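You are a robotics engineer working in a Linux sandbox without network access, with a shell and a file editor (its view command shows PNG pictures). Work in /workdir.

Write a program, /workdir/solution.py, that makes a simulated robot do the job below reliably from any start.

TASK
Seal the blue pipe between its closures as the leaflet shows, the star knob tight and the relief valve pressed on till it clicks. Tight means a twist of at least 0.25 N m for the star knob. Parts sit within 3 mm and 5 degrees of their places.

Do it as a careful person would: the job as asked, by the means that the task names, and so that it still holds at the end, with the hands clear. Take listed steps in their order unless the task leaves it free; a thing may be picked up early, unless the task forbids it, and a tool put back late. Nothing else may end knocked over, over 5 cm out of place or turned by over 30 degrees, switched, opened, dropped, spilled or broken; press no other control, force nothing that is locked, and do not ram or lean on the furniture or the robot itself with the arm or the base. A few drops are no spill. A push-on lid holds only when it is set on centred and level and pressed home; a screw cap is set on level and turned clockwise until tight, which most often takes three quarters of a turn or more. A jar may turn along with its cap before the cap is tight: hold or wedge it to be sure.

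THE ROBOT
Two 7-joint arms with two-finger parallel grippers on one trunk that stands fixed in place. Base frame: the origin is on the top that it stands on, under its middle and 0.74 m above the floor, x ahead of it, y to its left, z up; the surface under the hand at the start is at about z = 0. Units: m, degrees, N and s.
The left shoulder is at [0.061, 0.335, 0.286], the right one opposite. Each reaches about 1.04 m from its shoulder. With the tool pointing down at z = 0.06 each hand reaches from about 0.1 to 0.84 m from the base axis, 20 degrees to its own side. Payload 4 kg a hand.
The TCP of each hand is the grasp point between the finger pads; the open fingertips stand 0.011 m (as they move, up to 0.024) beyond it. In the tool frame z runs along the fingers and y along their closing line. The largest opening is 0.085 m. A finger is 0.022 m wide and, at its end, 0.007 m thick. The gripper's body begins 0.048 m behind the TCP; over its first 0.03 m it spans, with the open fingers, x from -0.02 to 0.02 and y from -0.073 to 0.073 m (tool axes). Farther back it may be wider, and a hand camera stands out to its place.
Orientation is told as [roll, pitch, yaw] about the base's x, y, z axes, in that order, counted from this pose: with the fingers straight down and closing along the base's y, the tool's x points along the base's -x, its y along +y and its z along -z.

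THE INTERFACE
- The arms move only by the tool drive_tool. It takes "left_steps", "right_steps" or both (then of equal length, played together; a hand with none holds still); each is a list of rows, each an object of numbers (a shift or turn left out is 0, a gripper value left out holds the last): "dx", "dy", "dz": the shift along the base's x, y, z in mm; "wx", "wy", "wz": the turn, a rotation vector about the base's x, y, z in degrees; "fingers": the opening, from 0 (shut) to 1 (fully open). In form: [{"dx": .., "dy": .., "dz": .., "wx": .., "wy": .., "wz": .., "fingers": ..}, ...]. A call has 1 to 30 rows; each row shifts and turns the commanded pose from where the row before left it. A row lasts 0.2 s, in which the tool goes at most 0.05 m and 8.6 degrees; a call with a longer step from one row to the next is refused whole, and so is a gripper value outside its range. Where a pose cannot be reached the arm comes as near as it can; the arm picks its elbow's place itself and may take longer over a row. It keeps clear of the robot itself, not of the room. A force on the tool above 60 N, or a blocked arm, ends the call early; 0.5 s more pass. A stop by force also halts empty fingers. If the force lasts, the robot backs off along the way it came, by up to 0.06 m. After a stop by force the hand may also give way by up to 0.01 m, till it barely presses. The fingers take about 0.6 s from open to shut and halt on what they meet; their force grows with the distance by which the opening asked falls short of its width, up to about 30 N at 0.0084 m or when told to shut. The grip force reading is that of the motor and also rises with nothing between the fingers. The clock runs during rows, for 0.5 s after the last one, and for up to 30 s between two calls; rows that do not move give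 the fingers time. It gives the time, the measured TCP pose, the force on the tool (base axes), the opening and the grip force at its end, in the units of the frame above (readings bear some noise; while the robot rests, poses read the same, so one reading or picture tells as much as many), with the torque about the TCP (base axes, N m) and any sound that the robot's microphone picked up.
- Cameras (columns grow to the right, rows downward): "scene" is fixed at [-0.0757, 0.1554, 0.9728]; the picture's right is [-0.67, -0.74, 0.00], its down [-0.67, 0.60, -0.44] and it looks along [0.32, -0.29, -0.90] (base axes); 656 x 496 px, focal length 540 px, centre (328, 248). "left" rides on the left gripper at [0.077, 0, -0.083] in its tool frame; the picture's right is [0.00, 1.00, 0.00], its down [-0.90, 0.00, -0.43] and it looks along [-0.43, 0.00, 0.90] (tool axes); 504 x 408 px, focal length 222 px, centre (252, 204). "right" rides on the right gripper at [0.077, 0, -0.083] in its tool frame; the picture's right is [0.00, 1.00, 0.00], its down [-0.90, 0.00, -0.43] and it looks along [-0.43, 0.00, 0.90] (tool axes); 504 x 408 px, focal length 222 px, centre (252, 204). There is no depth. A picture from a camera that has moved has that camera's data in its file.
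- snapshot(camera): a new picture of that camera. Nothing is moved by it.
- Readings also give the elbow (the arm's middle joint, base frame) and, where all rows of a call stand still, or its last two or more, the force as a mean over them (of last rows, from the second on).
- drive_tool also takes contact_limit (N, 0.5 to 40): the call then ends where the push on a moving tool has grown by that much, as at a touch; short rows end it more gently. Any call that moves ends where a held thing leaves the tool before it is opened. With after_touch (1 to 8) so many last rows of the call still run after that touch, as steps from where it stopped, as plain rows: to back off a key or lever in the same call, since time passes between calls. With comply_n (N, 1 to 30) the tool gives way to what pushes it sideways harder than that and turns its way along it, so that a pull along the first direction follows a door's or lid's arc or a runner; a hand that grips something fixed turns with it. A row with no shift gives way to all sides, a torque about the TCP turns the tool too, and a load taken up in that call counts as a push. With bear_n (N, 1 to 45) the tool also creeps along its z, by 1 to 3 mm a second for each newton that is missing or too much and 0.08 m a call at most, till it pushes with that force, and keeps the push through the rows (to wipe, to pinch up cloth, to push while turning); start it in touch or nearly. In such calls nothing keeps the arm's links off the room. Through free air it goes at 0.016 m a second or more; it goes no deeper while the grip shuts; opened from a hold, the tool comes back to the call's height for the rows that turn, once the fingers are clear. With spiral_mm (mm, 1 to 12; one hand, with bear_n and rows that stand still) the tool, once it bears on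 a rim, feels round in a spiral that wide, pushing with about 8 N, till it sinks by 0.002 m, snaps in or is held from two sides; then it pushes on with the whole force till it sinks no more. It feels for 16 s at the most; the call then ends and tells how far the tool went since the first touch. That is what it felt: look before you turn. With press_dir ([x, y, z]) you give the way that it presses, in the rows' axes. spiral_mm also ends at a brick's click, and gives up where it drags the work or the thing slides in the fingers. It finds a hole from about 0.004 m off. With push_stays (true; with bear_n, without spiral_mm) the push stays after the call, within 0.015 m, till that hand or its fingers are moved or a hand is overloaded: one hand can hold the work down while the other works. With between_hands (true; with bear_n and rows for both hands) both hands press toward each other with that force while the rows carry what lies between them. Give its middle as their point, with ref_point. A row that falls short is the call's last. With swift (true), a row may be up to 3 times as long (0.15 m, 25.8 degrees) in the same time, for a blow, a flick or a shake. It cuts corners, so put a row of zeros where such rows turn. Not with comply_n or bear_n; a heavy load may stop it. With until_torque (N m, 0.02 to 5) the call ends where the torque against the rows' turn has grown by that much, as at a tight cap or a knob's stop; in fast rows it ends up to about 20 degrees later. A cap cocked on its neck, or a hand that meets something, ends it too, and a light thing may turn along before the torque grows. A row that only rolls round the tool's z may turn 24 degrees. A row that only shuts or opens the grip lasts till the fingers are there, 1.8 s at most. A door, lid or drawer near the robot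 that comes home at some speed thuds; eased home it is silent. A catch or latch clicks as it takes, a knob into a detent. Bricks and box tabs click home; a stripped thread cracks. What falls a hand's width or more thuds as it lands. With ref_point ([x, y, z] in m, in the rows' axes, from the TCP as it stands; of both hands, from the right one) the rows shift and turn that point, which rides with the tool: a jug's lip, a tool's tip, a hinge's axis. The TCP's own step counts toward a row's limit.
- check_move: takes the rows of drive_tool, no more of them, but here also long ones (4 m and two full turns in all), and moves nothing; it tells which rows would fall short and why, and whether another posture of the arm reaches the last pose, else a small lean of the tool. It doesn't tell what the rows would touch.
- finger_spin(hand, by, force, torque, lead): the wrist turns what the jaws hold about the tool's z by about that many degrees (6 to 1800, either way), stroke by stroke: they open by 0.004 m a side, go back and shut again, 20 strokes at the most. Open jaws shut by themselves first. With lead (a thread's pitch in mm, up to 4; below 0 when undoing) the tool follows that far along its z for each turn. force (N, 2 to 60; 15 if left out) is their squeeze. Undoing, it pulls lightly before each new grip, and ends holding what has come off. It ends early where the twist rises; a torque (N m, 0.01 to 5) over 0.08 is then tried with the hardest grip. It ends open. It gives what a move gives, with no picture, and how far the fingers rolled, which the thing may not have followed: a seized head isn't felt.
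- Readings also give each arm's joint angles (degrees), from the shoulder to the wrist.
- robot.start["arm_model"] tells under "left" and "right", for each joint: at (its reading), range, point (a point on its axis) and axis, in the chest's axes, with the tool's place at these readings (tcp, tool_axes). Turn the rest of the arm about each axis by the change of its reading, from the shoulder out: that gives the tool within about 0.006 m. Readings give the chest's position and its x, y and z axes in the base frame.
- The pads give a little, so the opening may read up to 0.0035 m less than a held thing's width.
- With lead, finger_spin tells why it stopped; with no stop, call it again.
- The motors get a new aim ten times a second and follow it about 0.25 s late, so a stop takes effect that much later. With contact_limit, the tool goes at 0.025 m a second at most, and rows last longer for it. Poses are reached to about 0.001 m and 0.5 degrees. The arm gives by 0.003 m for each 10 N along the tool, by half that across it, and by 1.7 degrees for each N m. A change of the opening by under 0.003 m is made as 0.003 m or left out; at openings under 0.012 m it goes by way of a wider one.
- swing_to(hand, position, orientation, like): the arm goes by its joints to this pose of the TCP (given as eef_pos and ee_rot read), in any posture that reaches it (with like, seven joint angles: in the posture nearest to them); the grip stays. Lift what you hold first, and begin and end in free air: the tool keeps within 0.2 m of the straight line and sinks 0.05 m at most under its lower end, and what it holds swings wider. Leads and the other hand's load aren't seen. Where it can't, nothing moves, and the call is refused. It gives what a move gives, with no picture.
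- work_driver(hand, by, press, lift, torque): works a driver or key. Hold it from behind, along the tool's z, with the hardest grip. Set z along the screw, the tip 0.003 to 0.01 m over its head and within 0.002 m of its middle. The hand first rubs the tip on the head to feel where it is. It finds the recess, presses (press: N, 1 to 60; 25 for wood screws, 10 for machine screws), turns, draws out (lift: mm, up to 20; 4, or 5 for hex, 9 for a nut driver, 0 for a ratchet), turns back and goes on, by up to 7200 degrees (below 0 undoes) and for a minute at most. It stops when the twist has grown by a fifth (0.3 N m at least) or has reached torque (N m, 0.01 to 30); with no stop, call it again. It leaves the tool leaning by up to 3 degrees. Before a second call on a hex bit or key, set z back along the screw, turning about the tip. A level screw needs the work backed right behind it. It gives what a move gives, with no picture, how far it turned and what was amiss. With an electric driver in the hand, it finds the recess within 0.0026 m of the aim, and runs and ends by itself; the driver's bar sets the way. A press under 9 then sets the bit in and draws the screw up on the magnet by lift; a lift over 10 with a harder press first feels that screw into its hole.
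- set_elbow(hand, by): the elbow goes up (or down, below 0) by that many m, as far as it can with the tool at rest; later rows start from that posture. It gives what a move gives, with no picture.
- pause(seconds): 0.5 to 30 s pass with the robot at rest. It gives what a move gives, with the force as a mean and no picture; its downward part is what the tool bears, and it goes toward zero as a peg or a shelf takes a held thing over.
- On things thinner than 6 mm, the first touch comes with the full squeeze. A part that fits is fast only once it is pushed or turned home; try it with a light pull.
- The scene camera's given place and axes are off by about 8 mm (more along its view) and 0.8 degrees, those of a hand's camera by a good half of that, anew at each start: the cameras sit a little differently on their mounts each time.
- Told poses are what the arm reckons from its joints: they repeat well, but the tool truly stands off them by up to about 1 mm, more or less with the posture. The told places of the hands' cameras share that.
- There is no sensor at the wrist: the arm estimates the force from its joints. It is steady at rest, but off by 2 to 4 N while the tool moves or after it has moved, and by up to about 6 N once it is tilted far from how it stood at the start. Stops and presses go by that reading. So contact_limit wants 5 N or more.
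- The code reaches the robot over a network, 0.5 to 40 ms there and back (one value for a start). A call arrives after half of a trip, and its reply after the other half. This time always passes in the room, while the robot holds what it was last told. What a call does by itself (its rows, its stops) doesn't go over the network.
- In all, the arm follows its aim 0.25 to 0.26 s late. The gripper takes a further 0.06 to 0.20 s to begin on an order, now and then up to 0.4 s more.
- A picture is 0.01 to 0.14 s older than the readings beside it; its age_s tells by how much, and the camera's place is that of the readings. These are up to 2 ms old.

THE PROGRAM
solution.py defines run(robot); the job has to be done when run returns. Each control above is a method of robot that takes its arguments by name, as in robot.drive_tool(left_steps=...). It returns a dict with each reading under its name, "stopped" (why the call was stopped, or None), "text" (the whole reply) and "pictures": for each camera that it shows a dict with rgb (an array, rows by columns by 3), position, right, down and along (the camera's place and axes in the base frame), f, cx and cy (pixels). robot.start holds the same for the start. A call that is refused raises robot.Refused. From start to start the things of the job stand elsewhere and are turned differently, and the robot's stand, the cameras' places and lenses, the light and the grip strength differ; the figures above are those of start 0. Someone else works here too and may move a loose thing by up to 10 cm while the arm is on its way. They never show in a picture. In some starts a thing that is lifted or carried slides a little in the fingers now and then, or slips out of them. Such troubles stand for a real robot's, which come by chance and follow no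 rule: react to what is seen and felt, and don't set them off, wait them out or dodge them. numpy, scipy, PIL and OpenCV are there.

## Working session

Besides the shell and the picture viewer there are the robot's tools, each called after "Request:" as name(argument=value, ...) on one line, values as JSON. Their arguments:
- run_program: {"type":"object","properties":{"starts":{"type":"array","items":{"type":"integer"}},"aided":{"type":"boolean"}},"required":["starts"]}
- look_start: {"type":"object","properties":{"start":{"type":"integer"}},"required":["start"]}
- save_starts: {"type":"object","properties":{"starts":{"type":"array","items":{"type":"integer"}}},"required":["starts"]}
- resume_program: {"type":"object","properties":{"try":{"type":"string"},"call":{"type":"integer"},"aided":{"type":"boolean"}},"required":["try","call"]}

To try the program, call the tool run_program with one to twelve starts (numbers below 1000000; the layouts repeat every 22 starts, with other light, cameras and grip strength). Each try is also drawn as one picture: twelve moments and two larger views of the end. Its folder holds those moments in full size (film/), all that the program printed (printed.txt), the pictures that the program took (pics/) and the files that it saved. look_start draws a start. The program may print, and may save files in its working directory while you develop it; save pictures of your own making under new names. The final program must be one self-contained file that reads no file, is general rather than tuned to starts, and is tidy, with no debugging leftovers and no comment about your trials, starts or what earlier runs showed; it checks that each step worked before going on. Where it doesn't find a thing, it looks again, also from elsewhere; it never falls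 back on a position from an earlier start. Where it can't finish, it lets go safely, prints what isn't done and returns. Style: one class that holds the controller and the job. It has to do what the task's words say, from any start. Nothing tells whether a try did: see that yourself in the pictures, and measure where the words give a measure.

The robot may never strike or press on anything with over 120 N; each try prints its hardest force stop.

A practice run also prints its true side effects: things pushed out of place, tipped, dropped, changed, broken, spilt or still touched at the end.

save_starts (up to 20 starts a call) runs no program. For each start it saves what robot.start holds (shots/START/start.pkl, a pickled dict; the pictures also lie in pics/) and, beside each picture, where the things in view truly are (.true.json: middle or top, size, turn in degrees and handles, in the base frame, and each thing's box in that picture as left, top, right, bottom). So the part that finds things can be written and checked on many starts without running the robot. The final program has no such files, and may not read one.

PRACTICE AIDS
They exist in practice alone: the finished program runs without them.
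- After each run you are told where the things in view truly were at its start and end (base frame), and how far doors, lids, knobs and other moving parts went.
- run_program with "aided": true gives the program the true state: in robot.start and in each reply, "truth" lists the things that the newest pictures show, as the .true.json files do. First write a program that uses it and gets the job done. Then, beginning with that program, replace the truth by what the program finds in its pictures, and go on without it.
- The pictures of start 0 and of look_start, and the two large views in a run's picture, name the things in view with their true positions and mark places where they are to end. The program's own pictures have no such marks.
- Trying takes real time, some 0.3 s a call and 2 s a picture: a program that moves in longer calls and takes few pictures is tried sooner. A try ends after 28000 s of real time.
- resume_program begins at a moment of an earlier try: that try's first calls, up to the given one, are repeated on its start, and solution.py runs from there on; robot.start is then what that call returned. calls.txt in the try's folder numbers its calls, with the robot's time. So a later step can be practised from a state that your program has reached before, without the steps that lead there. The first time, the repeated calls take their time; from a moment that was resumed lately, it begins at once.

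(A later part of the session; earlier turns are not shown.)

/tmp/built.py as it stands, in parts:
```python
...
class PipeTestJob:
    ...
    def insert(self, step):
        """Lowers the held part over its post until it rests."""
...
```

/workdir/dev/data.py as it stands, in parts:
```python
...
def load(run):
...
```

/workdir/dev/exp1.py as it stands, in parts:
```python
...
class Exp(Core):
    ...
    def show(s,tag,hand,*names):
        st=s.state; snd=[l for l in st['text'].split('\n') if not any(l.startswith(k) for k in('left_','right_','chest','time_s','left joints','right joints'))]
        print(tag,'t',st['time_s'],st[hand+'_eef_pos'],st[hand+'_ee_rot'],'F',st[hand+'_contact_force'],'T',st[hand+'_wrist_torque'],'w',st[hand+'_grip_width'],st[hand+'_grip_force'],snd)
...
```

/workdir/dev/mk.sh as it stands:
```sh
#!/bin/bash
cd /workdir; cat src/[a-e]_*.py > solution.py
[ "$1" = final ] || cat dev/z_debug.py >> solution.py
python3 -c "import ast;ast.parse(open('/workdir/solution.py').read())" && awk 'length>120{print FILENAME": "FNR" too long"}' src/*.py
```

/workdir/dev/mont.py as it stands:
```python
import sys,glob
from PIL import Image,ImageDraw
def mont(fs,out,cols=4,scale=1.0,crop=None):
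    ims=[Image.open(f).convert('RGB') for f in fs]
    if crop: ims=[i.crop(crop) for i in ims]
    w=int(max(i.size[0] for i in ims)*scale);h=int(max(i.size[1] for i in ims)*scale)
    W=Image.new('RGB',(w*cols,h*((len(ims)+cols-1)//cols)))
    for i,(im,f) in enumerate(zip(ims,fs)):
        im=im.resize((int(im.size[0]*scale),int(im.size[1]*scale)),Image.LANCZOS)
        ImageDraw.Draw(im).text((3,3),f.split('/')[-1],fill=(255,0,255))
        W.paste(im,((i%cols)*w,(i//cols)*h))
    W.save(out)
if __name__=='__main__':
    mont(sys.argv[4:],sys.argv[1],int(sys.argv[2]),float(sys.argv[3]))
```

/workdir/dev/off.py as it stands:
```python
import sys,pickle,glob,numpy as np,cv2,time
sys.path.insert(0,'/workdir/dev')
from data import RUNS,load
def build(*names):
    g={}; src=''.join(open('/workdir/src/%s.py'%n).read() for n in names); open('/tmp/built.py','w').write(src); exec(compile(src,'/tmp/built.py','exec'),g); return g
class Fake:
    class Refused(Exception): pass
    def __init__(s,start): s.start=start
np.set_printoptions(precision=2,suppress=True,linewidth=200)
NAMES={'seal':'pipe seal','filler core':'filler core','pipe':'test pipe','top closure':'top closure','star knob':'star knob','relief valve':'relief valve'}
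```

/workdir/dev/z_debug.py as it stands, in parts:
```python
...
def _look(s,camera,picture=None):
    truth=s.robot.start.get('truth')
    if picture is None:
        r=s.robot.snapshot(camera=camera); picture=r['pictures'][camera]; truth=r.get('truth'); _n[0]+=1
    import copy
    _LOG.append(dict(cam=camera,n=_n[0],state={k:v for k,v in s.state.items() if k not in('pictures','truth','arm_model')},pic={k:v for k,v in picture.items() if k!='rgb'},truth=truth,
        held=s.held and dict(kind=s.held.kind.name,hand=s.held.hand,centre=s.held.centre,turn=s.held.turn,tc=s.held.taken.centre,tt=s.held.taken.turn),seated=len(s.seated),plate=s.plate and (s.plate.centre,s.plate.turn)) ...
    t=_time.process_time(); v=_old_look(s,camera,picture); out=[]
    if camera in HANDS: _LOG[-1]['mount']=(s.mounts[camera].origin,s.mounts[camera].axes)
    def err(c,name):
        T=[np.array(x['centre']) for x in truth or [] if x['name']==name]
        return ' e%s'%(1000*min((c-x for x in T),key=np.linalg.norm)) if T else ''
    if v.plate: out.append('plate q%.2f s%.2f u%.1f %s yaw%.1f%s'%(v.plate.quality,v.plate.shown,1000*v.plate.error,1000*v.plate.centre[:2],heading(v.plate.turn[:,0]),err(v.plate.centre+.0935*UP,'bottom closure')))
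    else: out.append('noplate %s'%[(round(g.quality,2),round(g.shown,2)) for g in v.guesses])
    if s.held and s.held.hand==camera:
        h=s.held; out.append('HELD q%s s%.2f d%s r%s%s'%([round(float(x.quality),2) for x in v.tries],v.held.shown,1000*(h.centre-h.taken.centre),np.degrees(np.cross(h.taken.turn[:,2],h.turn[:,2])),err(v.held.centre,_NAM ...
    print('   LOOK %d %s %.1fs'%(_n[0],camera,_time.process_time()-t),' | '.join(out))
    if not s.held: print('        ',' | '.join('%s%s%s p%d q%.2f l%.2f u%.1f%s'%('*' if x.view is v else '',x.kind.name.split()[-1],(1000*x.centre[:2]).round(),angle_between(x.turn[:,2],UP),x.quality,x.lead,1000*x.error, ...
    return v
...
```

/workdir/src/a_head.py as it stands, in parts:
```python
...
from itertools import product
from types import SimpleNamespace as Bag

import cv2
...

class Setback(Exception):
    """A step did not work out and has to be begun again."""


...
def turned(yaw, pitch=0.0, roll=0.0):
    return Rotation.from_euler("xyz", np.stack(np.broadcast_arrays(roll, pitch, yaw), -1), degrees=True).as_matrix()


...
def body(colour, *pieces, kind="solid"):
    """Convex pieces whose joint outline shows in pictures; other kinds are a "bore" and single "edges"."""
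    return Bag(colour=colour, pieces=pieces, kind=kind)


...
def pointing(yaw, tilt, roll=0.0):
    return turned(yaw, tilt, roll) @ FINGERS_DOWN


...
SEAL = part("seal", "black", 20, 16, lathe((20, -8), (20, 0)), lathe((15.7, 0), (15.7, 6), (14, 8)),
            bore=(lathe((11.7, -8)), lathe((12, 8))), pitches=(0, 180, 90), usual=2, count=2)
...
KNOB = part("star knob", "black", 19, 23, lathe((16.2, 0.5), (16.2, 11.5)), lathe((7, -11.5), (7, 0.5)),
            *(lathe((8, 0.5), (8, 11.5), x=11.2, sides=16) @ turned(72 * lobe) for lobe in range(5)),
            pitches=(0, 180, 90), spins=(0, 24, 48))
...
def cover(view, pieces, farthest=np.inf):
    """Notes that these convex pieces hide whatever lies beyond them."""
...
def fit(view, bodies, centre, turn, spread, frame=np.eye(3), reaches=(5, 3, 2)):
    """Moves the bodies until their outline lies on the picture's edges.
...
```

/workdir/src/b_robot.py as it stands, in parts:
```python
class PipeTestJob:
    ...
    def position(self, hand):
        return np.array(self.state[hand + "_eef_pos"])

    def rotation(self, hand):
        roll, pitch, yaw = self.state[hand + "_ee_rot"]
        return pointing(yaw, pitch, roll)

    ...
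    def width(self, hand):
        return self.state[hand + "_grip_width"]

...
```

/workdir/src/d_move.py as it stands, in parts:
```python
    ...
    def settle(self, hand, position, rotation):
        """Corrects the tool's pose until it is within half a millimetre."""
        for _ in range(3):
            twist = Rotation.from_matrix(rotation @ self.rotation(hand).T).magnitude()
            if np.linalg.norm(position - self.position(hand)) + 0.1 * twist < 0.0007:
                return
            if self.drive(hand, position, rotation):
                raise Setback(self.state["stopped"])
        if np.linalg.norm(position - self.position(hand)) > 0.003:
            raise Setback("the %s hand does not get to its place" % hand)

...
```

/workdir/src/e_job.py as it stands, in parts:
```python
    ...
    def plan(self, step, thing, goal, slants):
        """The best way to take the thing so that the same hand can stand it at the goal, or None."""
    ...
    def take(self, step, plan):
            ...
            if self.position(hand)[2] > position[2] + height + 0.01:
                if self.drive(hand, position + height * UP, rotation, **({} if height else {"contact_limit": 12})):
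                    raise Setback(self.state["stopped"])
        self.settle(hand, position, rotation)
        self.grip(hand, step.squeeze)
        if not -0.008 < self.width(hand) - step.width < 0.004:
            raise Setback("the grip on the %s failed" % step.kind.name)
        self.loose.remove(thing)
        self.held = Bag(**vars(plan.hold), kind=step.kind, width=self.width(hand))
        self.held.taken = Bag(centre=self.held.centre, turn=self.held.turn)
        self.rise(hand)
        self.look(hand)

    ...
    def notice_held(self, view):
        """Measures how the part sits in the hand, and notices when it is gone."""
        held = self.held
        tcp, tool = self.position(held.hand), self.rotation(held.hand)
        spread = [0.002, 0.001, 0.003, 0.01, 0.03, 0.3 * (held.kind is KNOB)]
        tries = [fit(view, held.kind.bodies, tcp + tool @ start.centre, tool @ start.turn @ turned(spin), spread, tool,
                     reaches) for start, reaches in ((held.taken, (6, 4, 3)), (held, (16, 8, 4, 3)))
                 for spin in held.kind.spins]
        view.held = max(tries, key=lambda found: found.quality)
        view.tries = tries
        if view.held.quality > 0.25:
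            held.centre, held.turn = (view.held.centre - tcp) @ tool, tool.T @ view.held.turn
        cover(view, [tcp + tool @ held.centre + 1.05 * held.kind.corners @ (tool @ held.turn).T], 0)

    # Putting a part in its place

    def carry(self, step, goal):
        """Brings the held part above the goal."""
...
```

Request:
run_program(starts=[8], aided=true)

```text
start 8: the program crashed; ended at 39 s after 24 calls; force stops 0; side effects: pt seal low is still touched; picture: runs/014_start8/film.png
truly, at the start (base frame, m): bottom closure middle [0.265, -0.132, 0.094], turned -154.0 degrees; pipe seal middle [0.223, 0.007, 0.008], turned 155.0 degrees; test pipe middle [0.089, 0.216, 0.06], turned -115.0 degrees; pipe seal middle [0.039, -0.196, 0.008], turned -97.0 degrees; top closure middle [0.182, -0.377, 0.01], turned -54.0 degrees; star knob middle [0.263, -0.258, 0.012], turned -111.0 degrees; relief valve middle [0.179, -0.262, 0.02], turned -86.0 degrees; leaflet middle [0.482, -0.092, 0.133], turned -87.0 degrees; reagent bottle middle [0.59, -0.54, 0.078], turned -105.0 degrees; retain box middle [0.59, -0.72, 0.038], turned -93.0 degrees
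truly, at the end (base frame, m): bottom closure middle [0.265, -0.132, 0.094], turned -154.0 degrees; pipe seal middle [0.223, 0.008, 0.008], turned 155.0 degrees; filler core middle [0.14, 0.079, 0.065], turned -103.0 degrees; test pipe middle [0.089, 0.216, 0.06], turned -115.0 degrees; pipe seal middle [0.039, -0.196, 0.008], turned -97.0 degrees; top closure middle [0.182, -0.377, 0.01], turned -54.0 degrees; star knob middle [0.263, -0.258, 0.012], turned -111.0 degrees; relief valve middle [0.179, -0.262, 0.02], turned -86.0 degrees; core peg middle [0.14, 0.079, 0.016], turned -103.0 degrees; leaflet middle [0.482, -0.092, 0.133], turned -87.0 degrees
       seal[  39. -196.] p180 q0.93 l0.15 u3.1 | knob[ 264. -258.] p0 q0.91 l0.15 u1.7 | closure[ 182. -377.] p0 q0.90 l0.15 u2.1 | *seal[223.   7.] p0 q0.87 l0.15 u0.9 e[-0.4  0.5 -0. ] | valve[ 180. -262.] p0 q0.85 l0.15 u1.7 | core[139.  79.] p0 q0.76 l0.15 u1.9 | pipe[ 90. 216.] p0 q0.75 l0.15 u1.5 | peg[139.  79.] p0 q0.62 l0.15 u1.7
     35.6 r drive 3x{'dx': -0.16, 'dy': -0.21, 'dz': -20.11, 'wx': -0.05, 'wy': -0.06, 'wz': 0.02} {'contact_limit': 12} -> [226.9   5.9  35. ] [-0.1, -29.7, 165.0] F [-2.0, 0.6, 0.9] w 49.0 0.1 
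   LOOK 8 right 0.1s noplate [(np.float64(0.21), 0.0)]
         seal[  39. -196.] p180 q0.93 l0.15 u3.1 | *seal[222.   8.] p0 q0.91 l0.15 u1.1 e[-1.   0.5 -0. ] | knob[ 264. -258.] p0 q0.91 l0.15 u1.7 | closure[ 182. -377.] p0 q0.90 l0.15 u2.1 | valve[ 180. -262.] p0 q0.85 l0.15 u1.7 | core[139.  79.] p0 q0.76 l0.15 u1.9 | pipe[ 90. 216.] p0 q0.75 l0.15 u1.5 | peg[139.  79.] p0 q0.62 l0.15 u1.7
     36.4 r drive 1x{'dx': -0.41, 'dy': 0.42, 'dz': -0.93, 'wx': -0.01, 'wy': 0.31, 'wz': 0.05}  -> [226.5   5.9  33.6] [-0.1, -30.1, 165.0] F [-2.0, 1.0, 1.3] w 49.0 0.0 
     37.1 r drive 1x{'dx': -0.01, 'dy': 0.42, 'dz': 0.47, 'wx': -0.11, 'wy': -0.07, 'wz': 0.05}  -> [226.4   6.7  33.6] [-0.1, -30.1, 165.0] F [-2.5, 0.5, 0.8] w 49.0 0.0 
     37.8 r drive 1x{'dx': 0.09, 'dy': -0.38, 'dz': 0.47, 'wx': -0.11, 'wy': -0.07, 'wz': 0.05}  -> [227.    6.7  34.5] [0.5, -29.7, 164.7] F [-1.4, 1.8, 0.0] w 49.0 0.2 
      joints [ 42.6  44.6  -1.  109.2 -33.2  48.2 -31.4]
     38.9 r drive 1x{'fingers': 0.32}  -> [227.3   6.8  35. ] [0.5, -29.7, 164.7] F [-1.3, 2.2, 1.1] w 28.1 2.4 
Traceback (most recent call last):
  File "solution.py", line 1302, in run
    try: _run(robot)
         ~~~~^^^^^^^
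  File "solution.py", line 1249, in run
    PipeTestJob(robot).run()
    ~~~~~~~~~~~~~~~~~~~~~~^^
  File "solution.py", line 1236, in run
    self.assemble(step)
    ~~~~~~~~~~~~~^^^^^^
  File "solution.py", line 1262, in new
    r=old(s,*a,**k)
  File "solution.py", line 1214, in assemble
    self.take(step, plan)
    ~~~~~~~~~^^^^^^^^^^^^
  File "solution.py", line 1101, in take
    self.loose.remove(thing)
    ~~~~~~~~~~~~~~~~~^^^^^^^
ValueError: The truth value of an array with more than one element is ambiguous. Use a.any() or a.all()
```

```bash
cd /workdir; python3 - <<'E'
p='/workdir/src/a_head.py'; s=open(p).read()
s=s.replace("from types import SimpleNamespace as Bag\n","")
s=s.replace('''class Setback(Exception):''','''class Bag:
    """A record of named values."""

    def __init__(self, **values):
        vars(self).update(values)


class Setback(Exception):''')
open(p,'w').write(s)
p='/workdir/src/d_move.py'; s=open(p).read()
s=s.replace("until it is within half a millimetre","until it is within a millimetre").replace("0.1 * twist < 0.0007","0.05 * twist < 0.001")
open(p,'w').write(s)
p='/workdir/src/e_job.py'; s=open(p).read()
s=s.replace('''        self.held = Bag(**vars(plan.hold), kind=step.kind, width=self.width(hand))
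        self.held.taken = Bag(centre=self.held.centre, turn=self.held.turn)
''','''        tool = self.rotation(hand)
        taken = Bag(centre=(thing.centre - self.position(hand)) @ tool * (1, 0, 1), turn=plan.hold.turn)
        self.held = Bag(**vars(taken), hand=hand, kind=step.kind, width=self.width(hand), taken=taken)
''')
open(p,'w').write(s)
E
sed -i 's/\[(round(g.quality,2),round(g.shown,2))/[(round(float(g.quality),2),round(g.shown,2))/' dev/z_debug.py; dev/mk.sh
```

```text
(no output)
```

Request:
run_program(starts=[8], aided=true)

```text
start 8: the program ran to its end; ended at 67 s after 49 calls; force stops 0; side effects: pt seal low is still touched; picture: runs/015_start8/film.png
truly, at the start (base frame, m): bottom closure middle [0.265, -0.132, 0.094], turned -154.0 degrees; pipe seal middle [0.223, 0.007, 0.008], turned 155.0 degrees; test pipe middle [0.089, 0.216, 0.06], turned -115.0 degrees; pipe seal middle [0.039, -0.196, 0.008], turned -97.0 degrees; top closure middle [0.182, -0.377, 0.01], turned -54.0 degrees; star knob middle [0.263, -0.258, 0.012], turned -111.0 degrees; relief valve middle [0.179, -0.262, 0.02], turned -86.0 degrees; leaflet middle [0.482, -0.092, 0.133], turned -87.0 degrees; reagent bottle middle [0.59, -0.54, 0.078], turned -105.0 degrees; retain box middle [0.59, -0.72, 0.038], turned -93.0 degrees
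truly, at the end (base frame, m): bottom closure middle [0.273, -0.141, 0.094], turned -163.0 degrees; pipe seal middle [0.287, -0.132, 0.251], turned -105.0 degrees; filler core middle [0.14, 0.079, 0.065], turned -103.0 degrees; test pipe middle [0.089, 0.216, 0.06], turned -115.0 degrees; pipe seal middle [0.039, -0.196, 0.008], turned -97.0 degrees; top closure middle [0.182, -0.377, 0.01], turned -54.0 degrees; star knob middle [0.263, -0.258, 0.012], turned -111.0 degrees; relief valve middle [0.179, -0.262, 0.02], turned -86.0 degrees; leaflet middle [0.482, -0.092, 0.133], turned -87.0 degrees; core peg middle [0.14, 0.079, 0.016], turned -103.0 degrees
153.7 e[ 0.1 -0.1 -0.5] | HELD q[0.64, 0.75] s0.85 d[-1.3 -0.4  0.9] r[  0.1 -17.3  -0.1] e[-0.  -1.7 -1.6]
     57.2 r drive 2x{'dx': -0.17, 'dy': -4.95, 'wx': 3.37, 'wy': -0.16}  -> [ 286.3 -119.6  109.2] [0.4, -12.8, -89.9] F [0.7, 7.6, -0.5] w 30.8 14.9 
     58.0 r drive 1x{'dx': -1.15, 'dy': -4.39, 'dz': -0.5, 'wx': 0.33, 'wy': 0.27, 'wz': -0.35}  -> [ 287.7 -122.   110.2] [-0.1, -12.2, -90.3] F [6.4, 10.5, 1.1] w 30.8 14.8 
     58.7 r drive 1x{'dx': -2.55, 'dy': -1.99, 'dz': -1.5, 'wx': -0.27, 'wy': -0.22, 'wz': 0.16}  -> [ 286.7 -123.1  111.1] [-0.2, -12.3, -90.2] F [10.5, 10.8, 3.4] w 30.8 15.0 
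      joints [ 47.3  24.5  -3.4 120.1  12.6  45.9  29.7]
     59.6 r drive 8x{'dx': -0.19, 'dy': -0.11, 'dz': -4.47, 'wx': -0.02, 'wy': -0.04} {'contact_limit': 8} -> [ 287.4 -122.4  110.1] [-0.3, -12.4, -90.2] F [0.1, 0.8, -0.4] w 30.8 14.7 ["stopped in row 2 (right hand): the force on the tool changed by as much as was asked; the commanded pose now lies on the row's line, as far along as the tool got"]
      foot 74.8 (rest 20.0)
     60.7 r drive 3x{'dz': 4.0}  -> [ 287.6 -122.6  121.7] [-0.3, -12.5, -90.2] F [-0.1, 1.1, -1.5] w 30.8 14.5 
   LOOK 13 right 0.1s plate q0.77 s0.70 u1.4 [ 269.  -135.9] yaw-157.7 e[ 0.   0.1 -0.5] | HELD q[0.65, 0.81] s0.85 d[-1.  -0.4  0.3] r[  0.5 -18.7  -0.3] e[ 0.1 -0.5 -1. ]
     61.6 r drive 1x{'dx': 1.86, 'dy': -7.77, 'dz': -0.06, 'wx': 1.56, 'wy': -0.85}  -> [ 290.3 -126.9  123.1] [0.4, -10.9, -90.0] F [0.1, 8.3, 2.1] w 30.8 14.5 
     62.3 r drive 1x{'dx': -0.84, 'dy': -3.47, 'dz': -1.46, 'wx': -0.04, 'wy': -0.16, 'wz': -0.34}  -> [ 291.1 -129.   123.2] [0.4, -11.1, -90.3] F [1.9, 10.2, 6.5] w 30.8 15.5 
     63.0 r drive 1x{'dx': -1.64, 'dy': -1.37, 'dz': -1.56, 'wx': 0.16, 'wy': -0.16, 'wz': -0.04}  -> [ 292.  -128.4  122.7] [1.0, -11.0, -90.7] F [8.4, 11.7, 5.8] w 30.8 14.8 
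Setback: the right hand does not get to its place
     63.8 l drive 1x{'fingers': 1.0}  -> [372.9 328.3 369.6] [-0.1, -0.1, 77.5] F [0.3, -1.3, 1.0] w 85.1 0.1 
     65.9 r drive 8x{'dz': 19.89}  -> [ 286.7 -135.3  278. ] [1.0, -10.8, -90.9] F [0.3, 2.4, -1.1] w 30.4 14.7 
STEP lower seal 65.9
Setback: the right hand cannot put the seal down there
     66.6 l drive 1x{'fingers': 1.0}  -> [372.9 328.2 369.7] [-0.1, -0.1, 77.5] F [0.4, -1.4, 0.8] w 85.1 0.1 
STEP lower seal 66.6
Setback: the right hand cannot put the seal down there
     67.4 l drive 1x{'fingers': 1.0}  -> [372.9 328.2 369.6] [-0.1, -0.1, 77.5] F [0.3, -1.2, 0.8] w 85.1 0.1
```

```bash
cd /workdir; sed -n '18,70p' runs/015_start8/printed.txt | grep -v '^         ' | cut -c1-260; ls runs/015_start8/pics/*.png; python3 dev/mont.py pics/t.png 3 1 $(ls runs/015_start8/pics/*_right.png | tail -6)
```

```text
STEP lower seal 12.9
  PLAN lower seal [223.3   8.1   8. ] right cost 1.51 pick 0.16 drop 0.39 tilt 30 slant 30 [ 42.9  44.8   0.  109.2 -34.4  48.6 -29.7]
  PLAN lower seal [  39.9 -194.7    8. ] none None
     19.4 l swing_to dev9 -> [372.9 328.5 369.7] [-0.1, 0.0, 77.6] F [0.1, -1.1, 0.9] w 85.1 0.0 
     20.1 r drive 1x{'fingers': 1.0}  -> [ 484.2 -524.6  246.6] [0.0, 0.0, 0.0] F [-0.2, 0.1, -0.1] w 85.1 0.0 
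     21.9 r swing_to dev1 -> [ 505.4 -219.6  343.1] [12.5, -15.7, 50.7] F [-0.7, 0.3, -0.4] w 85.1 0.1 
     26.1 r swing_to dev2 -> [227.3   7.3 268.9] [0.1, -29.9, 164.9] F [-0.2, 0.5, 0.9] w 85.1 0.1 
   LOOK 5 right 0.4s plate q0.85 s0.20 u7.1 [ 265.5 -131.4] yaw-153.6 e[ 0.5  0.6 -0.5]
     27.8 r drive 4x{'dx': 0.06, 'dy': -0.3, 'dz': -23.71, 'wx': 0.03, 'wy': 0.02, 'wz': 0.01}  -> [228.1   5.6 174.3] [-0.2, -30.2, 165.1] F [-1.9, 1.2, 0.2] w 85.1 0.0 
   LOOK 6 right 0.4s noplate [(0.72, 0.2)]
     29.3 r drive 1x{'fingers': 0.58}  -> [228.2   5.4 174.2] [-0.3, -30.1, 165.1] F [-1.8, 1.3, -0.2] w 49.0 0.0 
     30.4 r drive 3x{'dx': -0.28, 'dy': 0.2, 'dz': -26.71, 'wx': -0.09, 'wy': -0.01, 'wz': 0.02}  -> [226.8   6.5  94.2] [0.1, -30.0, 165.0] F [-1.4, 2.1, 0.4] w 49.0 0.0 
   LOOK 7 right 0.2s noplate [(0.75, 0.04)]
     33.5 r drive 3x{'dx': 0.07, 'dy': -0.08, 'dz': -20.04, 'wx': 0.03, 'wy': -0.01, 'wz': -0.02} {'contact_limit': 12} -> [227.2   5.7  33.9] [0.1, -30.0, 165.0] F [0.1, 1.2, 1.5] w 49.0 0.0 
   LOOK 8 right 0.1s noplate [(0.14, 0.01)]
      joints [ 41.7  44.8  -1.8 109.3 -32.9  47.9 -31. ]
     34.7 r drive 1x{'fingers': 0.32}  -> [227.3   5.8  34.4] [0.1, -30.0, 165.0] F [-0.6, 1.0, 2.4] w 28.1 2.1 
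     37.9 r drive 13x{'dz': 19.01}  -> [228.    5.7 281.4] [0.0, -29.9, 165.0] F [-1.9, 0.8, -1.1] w 28.1 2.2 
   LOOK 9 right 0.1s plate q0.86 s0.19 u7.8 [ 265.3 -130.9] yaw-153.8 e[ 0.3  1.1 -0.5] | HELD q[0.73, 0.72] s0.81 d[-3.7 -0.2  6.1] r[-0.  -4.1  0. ] e[-5.9  1.9 -3.5]
     40.1 r swing_to dev1 -> [252.  -50.9 283.1] [-3.8, -24.9, -165.6] F [-2.0, 2.3, -0.6] w 28.1 1.6 
     43.4 r swing_to dev1 -> [ 304.  -148.2  304. ] [-4.2, -26.3, -104.8] F [-0.6, 1.2, -0.4] w 28.1 2.3 
     44.5 r swing_to dev2 -> [ 286.1 -111.4  273.6] [-0.1, -26.0, -90.1] F [0.6, -0.6, 1.4] w 28.1 2.2 
   LOOK 10 right 0.2s plate q0.79 s0.98 u1.5 [ 265.5 -131.5] yaw-153.7 e[ 0.5  0.5 -0.5] | HELD q[0.73, 0.78] s0.86 d[-5.1 -0.3  8.5] r[-0.1 -7.9  0.1] e[-0.2 -8.9 -5.5]
     45.4 r drive 1x{'dx': -0.49, 'dy': -0.97, 'dz': 0.71, 'wx': 3.89, 'wy': 0.04}  -> [ 285.4 -112.5  274.4] [0.2, -22.2, -90.3] F [0.4, 0.2, 0.6] w 28.1 2.5 
      joints [53.2 16.2 -3.4 98.1 13.  84.7 29.7]
     46.4 r drive 2x{'dx': 0.11, 'dy': 0.06, 'dz': -19.3, 'wx': 0.05, 'wy': 0.16}  -> [ 285.2 -112.6  235.3] [-0.4, -22.2, -90.1] F [-0.5, 0.3, 1.0] w 28.1 2.6 
      joints [ 52.8  18.9  -3.6 102.2  13.1  78.3  28.5]
   LOOK 11 right 0.2s plate q0.78 s0.93 u1.4 [ 265.  -131.7] yaw-153.7 e[-0.   0.3 -0.5] | HELD q[0.72, 0.73] s0.86 d[-5.5 -0.3  9.3] r[ -0.2 -10.7   0.1] e[-0.3 -8.6 -6.1]
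     47.3 r drive 1x{'dx': -0.04, 'dy': -1.06, 'dz': 0.48, 'wx': 2.98, 'wy': -0.19}  -> [ 285.7 -113.8  236.2] [-0.1, -18.9, -90.1] F [-0.1, 1.5, 0.3] w 28.1 2.6 
     48.0 r drive 1x{'dx': -0.54, 'dy': 0.14, 'dz': -0.42, 'wx': -0.32, 'wy': 0.1, 'wz': -0.1}  -> [ 284.5 -113.6  236.5] [-0.3, -19.4, -90.1] F [0.6, 1.7, 0.6] w 28.1 2.0 
     48.7 r drive 1x{'dx': 0.66, 'dy': -0.06, 'dz': -0.72, 'wx': 0.18, 'wy': -0.09, 'wz': -0.04}  -> [ 285.6 -113.3  234.9] [-0.1, -18.9, -90.1] F [0.5, 0.3, 0.7] w 28.1 2.6 
      joints [ 51.3  16.6  -3.8 104.3  12.1  75.2  30.1]
     55.0 r drive 30x{'dx': -0.02, 'dy': -0.01, 'dz': -5.1, 'wx': -0.01} {'contact_limit': 8} -> [ 285.5 -113.9   97. ] [-0.2, -19.2, -90.1] F [-0.5, 0.5, 3.0] w 30.8 15.0 ["stopped in row 29 (right hand): the force on the tool changed by as much as was asked;
      foot 55.2 (rest 20.0)
     56.1 r drive 3x{'dz': 4.0}  -> [ 285.5 -114.1  108.7] [-0.2, -19.2, -90.1] F [0.2, -0.3, -2.0] w 30.8 14.8 
   LOOK 12 right 0.1s plate q0.79 s0.69 u1.4 [ 265.1 -132.1] yaw-153.7 e[ 0.1 -0.1 -0.5] | HELD q[0.64, 0.75] s0.85 d[-1.3 -0.4  0.9] r[  0.1 -17.3  -0.1] e[-0.  -1.7 -1.6]
     57.2 r drive 2x{'dx': -0.17, 'dy': -4.95, 'wx': 3.37, 'wy': -0.16}  -> [ 286.3 -119.6  109.2] [0.4, -12.8, -89.9] F [0.7, 7.6, -0.5] w 30.8 14.9 
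     58.0 r drive 1x{'dx': -1.15, 'dy': -4.39, 'dz': -0.5, 'wx': 0.33, 'wy': 0.27, 'wz': -0.35}  -> [ 287.7 -122.   110.2] [-0.1, -12.2, -90.3] F [6.4, 10.5, 1.1] w 30.8 14.8 
     58.7 r drive 1x{'dx': -2.55, 'dy': -1.99, 'dz': -1.5, 'wx': -0.27, 'wy': -0.22, 'wz': 0.16}  -> [ 286.7 -123.1  111.1] [-0.2, -12.3, -90.2] F [10.5, 10.8, 3.4] w 30.8 15.0 
      joints [ 47.3  24.5  -3.4 120.1  12.6  45.9  29.7]
     59.6 r drive 8x{'dx': -0.19, 'dy': -0.11, 'dz': -4.47, 'wx': -0.02, 'wy': -0.04} {'contact_limit': 8} -> [ 287.4 -122.4  110.1] [-0.3, -12.4, -90.2] F [0.1, 0.8, -0.4] w 30.8 14.7 ["stopped in row 2 (right hand): the force on the tool changed by as much a
      foot 74.8 (rest 20.0)
     60.7 r drive 3x{'dz': 4.0}  -> [ 287.6 -122.6  121.7] [-0.3, -12.5, -90.2] F [-0.1, 1.1, -1.5] w 30.8 14.5 
   LOOK 13 right 0.1s plate q0.77 s0.70 u1.4 [ 269.  -135.9] yaw-157.7 e[ 0.   0.1 -0.5] | HELD q[0.65, 0.81] s0.85 d[-1.  -0.4  0.3] r[  0.5 -18.7  -0.3] e[ 0.1 -0.5 -1. ]
     61.6 r drive 1x{'dx': 1.86, 'dy': -7.77, 'dz': -0.06, 'wx': 1.56, 'wy': -0.85}  -> [ 290.3 -126.9  123.1] [0.4, -10.9, -90.0] F [0.1, 8.3, 2.1] w 30.8 14.5 
     62.3 r drive 1x{'dx': -0.84, 'dy': -3.47, 'dz': -1.46, 'wx': -0.04, 'wy': -0.16, 'wz': -0.34}  -> [ 291.1 -129.   123.2] [0.4, -11.1, -90.3] F [1.9, 10.2, 6.5] w 30.8 15.5 
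     63.0 r drive 1x{'dx': -1.64, 'dy': -1.37, 'dz': -1.56, 'wx': 0.16, 'wy': -0.16, 'wz': -0.04}  -> [ 292.  -128.4  122.7] [1.0, -11.0, -90.7] F [8.4, 11.7, 5.8] w 30.8 14.8 
Setback: the right hand does not get to its place
runs/015_start8/pics/000_left.png
runs/015_start8/pics/000_right.png
runs/015_start8/pics/000_scene.png
runs/015_start8/pics/002_left.png
runs/015_start8/pics/005_left.png
runs/015_start8/pics/009_left.png
runs/015_start8/pics/010_scene.png
runs/015_start8/pics/017_right.png
runs/015_start8/pics/019_right.png
runs/015_start8/pics/022_right.png
runs/015_start8/pics/025_right.png
runs/015_start8/pics/028_right.png
runs/015_start8/pics/033_right.png
runs/015_start8/pics/037_right.png
runs/015_start8/pics/044_right.png
runs/015_start8/pics/051_right.png
```

View /workdir/pics/t.png

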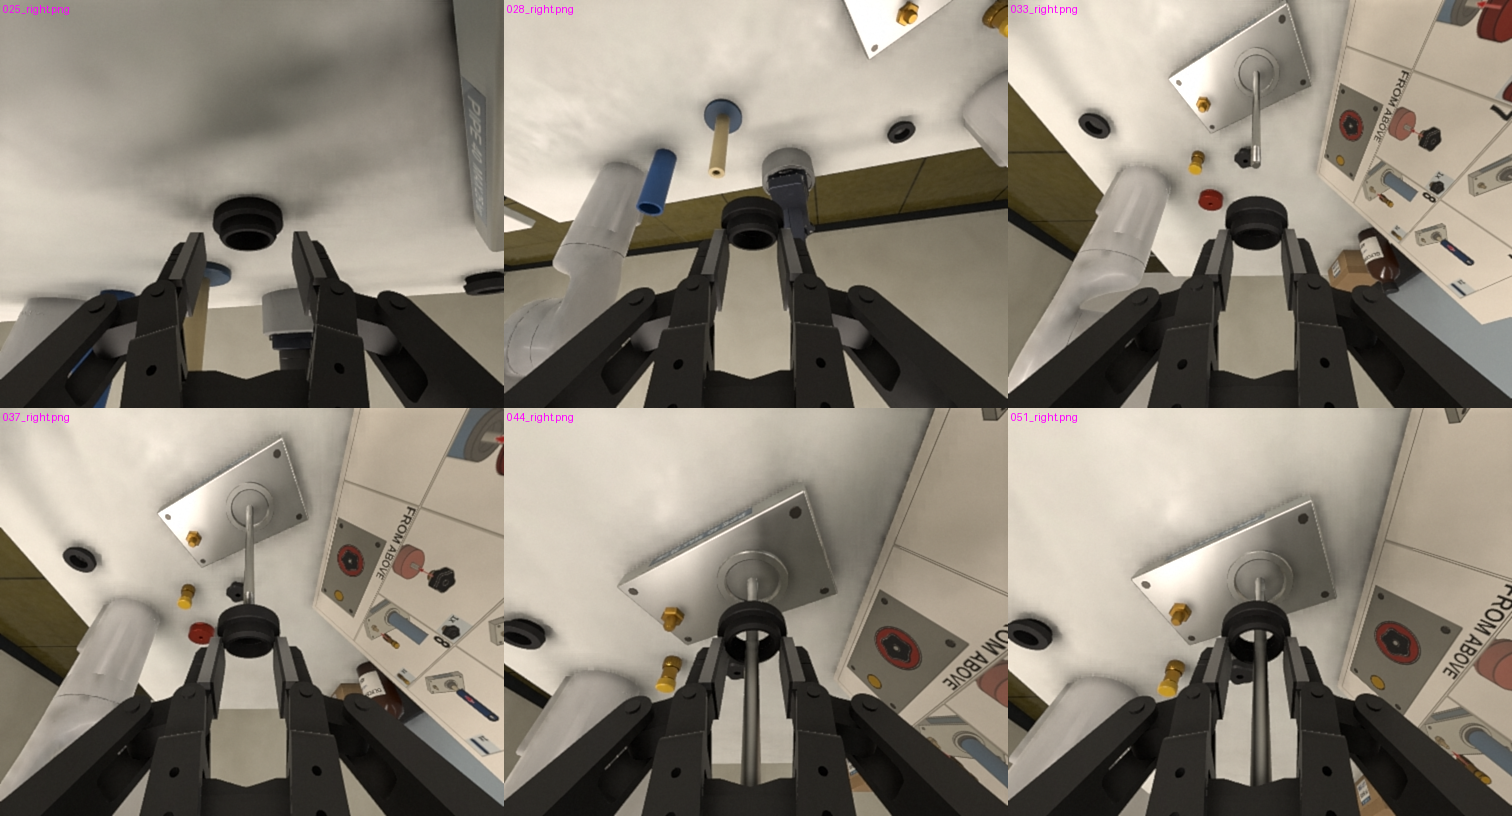

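```bash
cd /workdir/dev; cat > h1.py <<'E'
from off import *
globals().update(build('a_head','b_robot','c_see','d_move','e_job'))
L=pickle.load(open(sys.argv[1]+'/log.pkl','rb'))
for e in L['log']:
    if e['held']:
        h=e['held']; st=e['state']; tcp=np.array(st[h['hand']+'_eef_pos']); r=st[h['hand']+'_ee_rot']; R=pointing(r[2],r[1],r[0])
        t=min(e['truth'],key=lambda t:np.linalg.norm(t['centre']-tcp))
        print(e['n'],r,st[h['hand']+'_grip_width'],1000*((t['centre']-tcp)@R-h['tc']),{k:v for k,v in t.items() if k not in('centre',)})
E
python3 h1.py ../runs/015_start8; cd ..; python3 dev/mont.py pics/t.png 3 1 runs/015_start8/pics/0{25,28,33}_right.png; python3 - <<'E'
import sys; sys.path.insert(0,'/workdir/dev')
from mont import mont
mont(['/workdir/runs/015_start8/pics/0%s_right.png'%n for n in(25,28,33,37,44,51)],'/workdir/pics/t.png',3,4,(190,180,310,280))
E
```

```text
9 [0.0, -29.9, 165.0] 0.0281 [-0.11  0.04  0.05] {'name': 'pipe seal', 'size': [0.04, 0.04, 0.016], 'yaw': 155.0, 'tilt': 0, 'foot_top_z': [0.247, 0.263]}
10 [-0.1, -26.0, -90.1] 0.0281 [ 0.53 -0.05 -0.36] {'name': 'pipe seal', 'size': [0.04, 0.04, 0.016], 'yaw': -101.0, 'tilt': 4, 'foot_top_z': [0.237, 0.257]}
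11 [-0.4, -22.2, -90.1] 0.0281 [ 0.23 -0.02  0.4 ] {'name': 'pipe seal', 'size': [0.04, 0.04, 0.016], 'yaw': -101.0, 'tilt': 8, 'foot_top_z': [0.197, 0.22]}
12 [-0.2, -19.2, -90.1] 0.0308 [-0.25 -0.42 -1.17] {'name': 'pipe seal', 'size': [0.04, 0.04, 0.016], 'yaw': -104.0, 'tilt': 6, 'foot_top_z': [0.072, 0.093]}
13 [-0.3, -12.5, -90.2] 0.0308 [-0.69 -0.48 -0.88] {'name': 'pipe seal', 'size': [0.04, 0.04, 0.016], 'yaw': -104.0, 'tilt': 2, 'foot_top_z': [0.086, 0.105]}
```

View /workdir/pics/t.png

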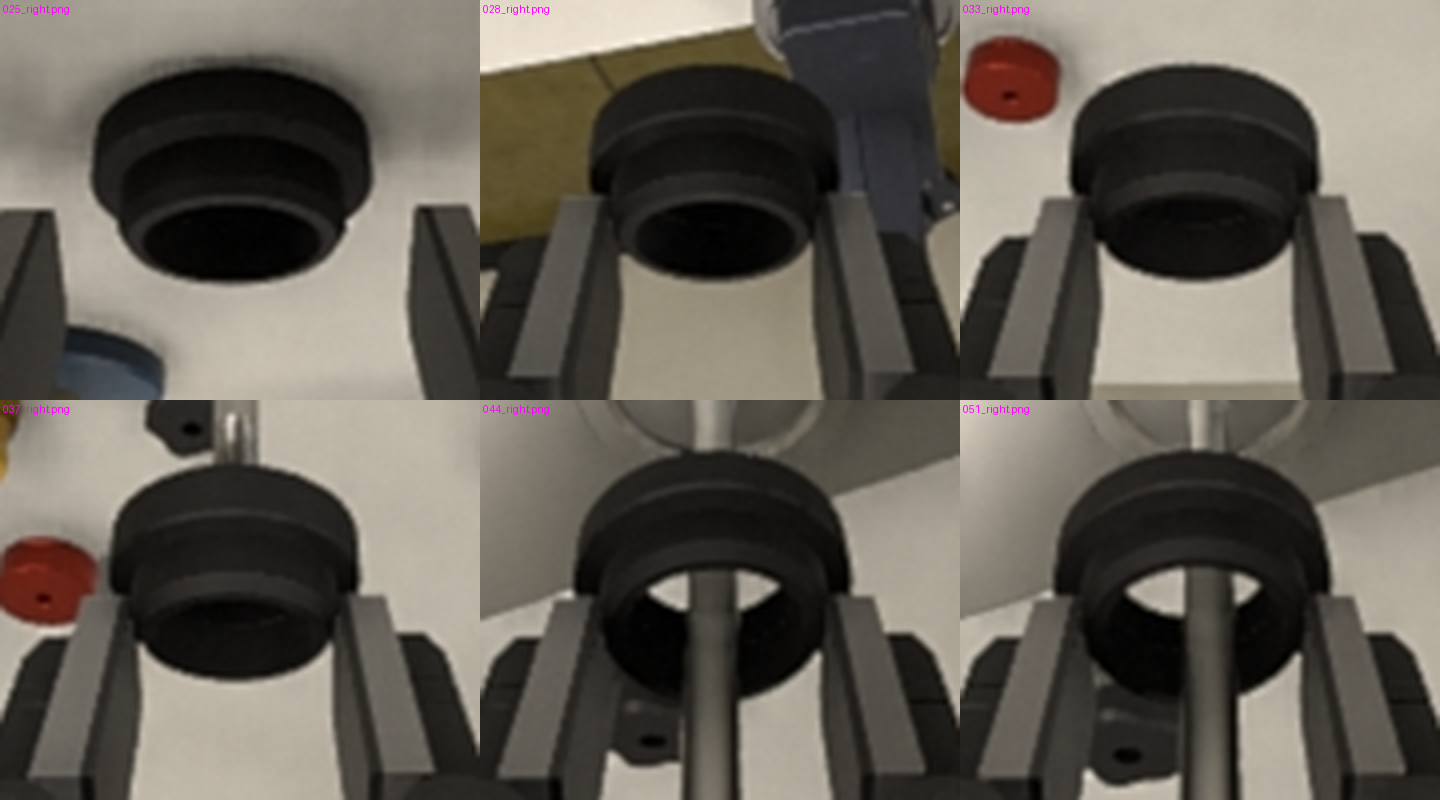

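```bash
cd /workdir; python3 - <<'E'
p='/workdir/src/e_job.py'; s=open(p).read()
a=s.index("        held = self.held\n        tcp, tool = self.position(held.hand)"); b=s.index("    # Putting a part in its place")
s=s[:a]+'''        held = self.held
        tcp, tool = self.position(held.hand), self.rotation(held.hand)
        narrowed = min((self.width(held.hand) + 0.0003) / held.step.width, 1) if held.kind is SEAL else 1
        squeezed = held.turn.T @ np.diag([1, narrowed, 1]) @ held.turn
        bodies = [body(shape.colour, *(piece @ squeezed for piece in shape.pieces), kind=shape.kind)
                  for shape in held.kind.bodies]
        spread = [0.002, 0.001, 0.002, 0.01, 0.03, 0.3 * (held.kind is KNOB)]
        tries = [fit(view, bodies, tcp + tool @ start.centre, tool @ start.turn @ turned(spin), spread, tool, reaches)
                 for start, reaches in ((held.taken, (6, 4, 3)), (held, (16, 8, 4, 3))) for spin in held.kind.spins]
        view.held = max(tries, key=lambda found: found.quality)
        view.tries = tries
        view.hold = Bag(centre=(view.held.centre - tcp) @ tool, turn=tool.T @ view.held.turn)
        cover(view, [tcp + tool @ held.centre + 1.05 * held.kind.corners @ (tool @ held.turn).T], 0)

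'''+s[b:]
s=s.replace("kind=step.kind, width=self.width(hand), taken=taken","kind=step.kind, step=step, width=self.width(hand), taken=taken")
open(p,'w').write(s)
p='/workdir/dev/z_debug.py'; s=open(p).read()
s=s.replace("1000*(h.centre-h.taken.centre),np.degrees(np.cross(h.taken.turn[:,2],h.turn[:,2]))","1000*(v.hold.centre-h.taken.centre),np.degrees(np.cross(h.taken.turn[:,2],v.hold.turn[:,2]))")
open(p,'w').write(s)
E
dev/mk.sh
cat > dev/show.sh <<'E'
#!/bin/bash
# show.sh run [from-pattern]
r=$(ls -d /workdir/runs/*${1}* | tail -1); echo $r
grep -v '^         [* ]*[a-z]\|joints \[' $r/printed.txt | sed "s/'//g; s/stopped in row \([0-9]*\) ([a-z ]*): the force on the tool changed by as much as was asked; the commanded pose now lies on the row.*got/TOUCH \1/; s/  */ /g" | awk -v p="${2:-.}" '$0~p{f=1} f' | cut -c1-${3:-230}
E
chmod +x dev/show.sh
```

```text
(no output)
```

Request:
run_program(starts=[8], aided=true)

```text
start 8: the program ran to its end; ended at 110 s after 80 calls; force stops 0; side effects: pt seal low is still touched; picture: runs/016_start8/film.png
truly, at the start (base frame, m): bottom closure middle [0.265, -0.132, 0.094], turned -154.0 degrees; pipe seal middle [0.223, 0.007, 0.008], turned 155.0 degrees; test pipe middle [0.089, 0.216, 0.06], turned -115.0 degrees; pipe seal middle [0.039, -0.196, 0.008], turned -97.0 degrees; top closure middle [0.182, -0.377, 0.01], turned -54.0 degrees; star knob middle [0.263, -0.258, 0.012], turned -111.0 degrees; relief valve middle [0.179, -0.262, 0.02], turned -86.0 degrees; leaflet middle [0.482, -0.092, 0.133], turned -87.0 degrees; reagent bottle middle [0.59, -0.54, 0.078], turned -105.0 degrees; retain box middle [0.59, -0.72, 0.038], turned -93.0 degrees
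truly, at the end (base frame, m): bottom closure middle [0.265, -0.132, 0.094], turned -154.0 degrees; pipe seal middle [0.284, -0.122, 0.255], turned -100.0 degrees; filler core middle [0.14, 0.079, 0.065], turned -103.0 degrees; test pipe middle [0.089, 0.216, 0.06], turned -115.0 degrees; pipe seal middle [0.039, -0.196, 0.008], turned -97.0 degrees; top closure middle [0.182, -0.377, 0.01], turned -54.0 degrees; star knob middle [0.263, -0.258, 0.012], turned -111.0 degrees; relief valve middle [0.179, -0.262, 0.02], turned -86.0 degrees; leaflet middle [0.482, -0.092, 0.133], turned -87.0 degrees; core peg middle [0.14, 0.079, 0.016], turned -103.0 degrees
0}  -> [ 284.9 -117.3  101.6] [0.1, -29.9, -89.9] F [-0.2, 1.2, -1.4] w 30.8 15.8 
   LOOK 22 right 0.1s plate q0.71 s0.76 u1.3 [ 265.3 -132.1] yaw-153.7 e[ 0.3 -0.1 -0.5] | HELD q[0.83, 0.83] s0.85 d[-0.3 -0.2  0.4] r[ 0.   0.7 -0. ] e[-0.2 -1.2 -0.2]
      joints [ 56.7  36.2  -2.6 108.4  18.6  63.1  18.5]
    100.7 r drive 6x{'dx': 0.02, 'dy': -0.09, 'dz': -4.49, 'wx': -0.02, 'wy': 0.01} {'contact_limit': 8} -> [ 285.1 -117.4   89.9] [0.2, -30.1, -89.9] F [-0.7, 0.8, 1.3] w 30.8 15.4 ["stopped in row 5 (right hand): the force on the tool changed by as much as was asked; the commanded pose now lies on the row's line, as far along as the tool got"]
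      foot 55.2 (rest 20.0)
    101.8 r drive 3x{'dz': 4.0}  -> [ 285.1 -117.3  101.9] [0.1, -29.9, -89.9] F [0.6, 0.9, -1.5] w 30.8 15.8 
   LOOK 23 right 0.1s plate q0.69 s0.75 u1.3 [ 265.2 -132. ] yaw-153.8 e[ 0.2  0.  -0.5] | HELD q[0.84, 0.84] s0.85 d[-0.4 -0.2  0.3] r[ 0.   0.6 -0. ] e[ 0.  -0.2  0.1]
      joints [ 56.5  36.2  -2.8 108.4  18.7  63.1  18.4]
    103.3 r drive 6x{'dx': -0.03, 'dy': -0.08, 'dz': -4.54, 'wx': -0.02, 'wy': 0.01} {'contact_limit': 8} -> [ 284.6 -118.2   90.1] [0.1, -30.0, -89.9] F [0.2, 1.8, 1.9] w 30.8 15.5 ["stopped in row 4 (right hand): the force on the tool changed by as much as was asked; the commanded pose now lies on the row's line, as far along as the tool got"]
      foot 55.4 (rest 20.0)
    104.4 r drive 3x{'dz': 4.0}  -> [ 284.8 -117.9  102.8] [0.1, -29.9, -89.9] F [0.3, 0.6, -1.2] w 30.8 15.6 
   LOOK 24 right 0.1s plate q0.69 s0.75 u1.3 [ 265.3 -132.2] yaw-153.7 e[ 0.3 -0.2 -0.5] | HELD q[0.84, 0.84] s0.85 d[-0.3 -0.2  0.3] r[ 0.   0.6 -0. ] e[-0.3 -0.8 -0. ]
      joints [ 56.4  36.   -2.9 108.4  18.8  63.2  18.3]
    106.0 r drive 6x{'dx': 0.03, 'dy': -0.01, 'dz': -4.69, 'wx': -0.02, 'wy': 0.01} {'contact_limit': 8} -> [ 284.8 -117.9   90.1] [0.2, -30.1, -89.9] F [0.8, 1.4, 1.9] w 30.8 16.2 ["stopped in row 4 (right hand): the force on the tool changed by as much as was asked; the commanded pose now lies on the row's line, as far along as the tool got"]
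      foot 55.4 (rest 20.0)
    107.1 r drive 3x{'dz': 4.0}  -> [ 284.8 -117.8  102.2] [-0.4, -29.9, -89.6] F [0.0, 1.5, -2.0] w 30.8 15.3 
Setback: the lower seal does not go into its place
    107.8 l drive 1x{'fingers': 1.0}  -> [373.1 328.9 369. ] [-0.2, 0.0, 78.0] F [0.9, -0.6, 0.2] w 85.1 0.1 
    110.1 r drive 9x{'dz': 19.94}  -> [ 284.4 -117.8  280.9] [-0.4, -29.9, -89.6] F [1.0, 0.5, -1.6] w 30.8 14.9
```

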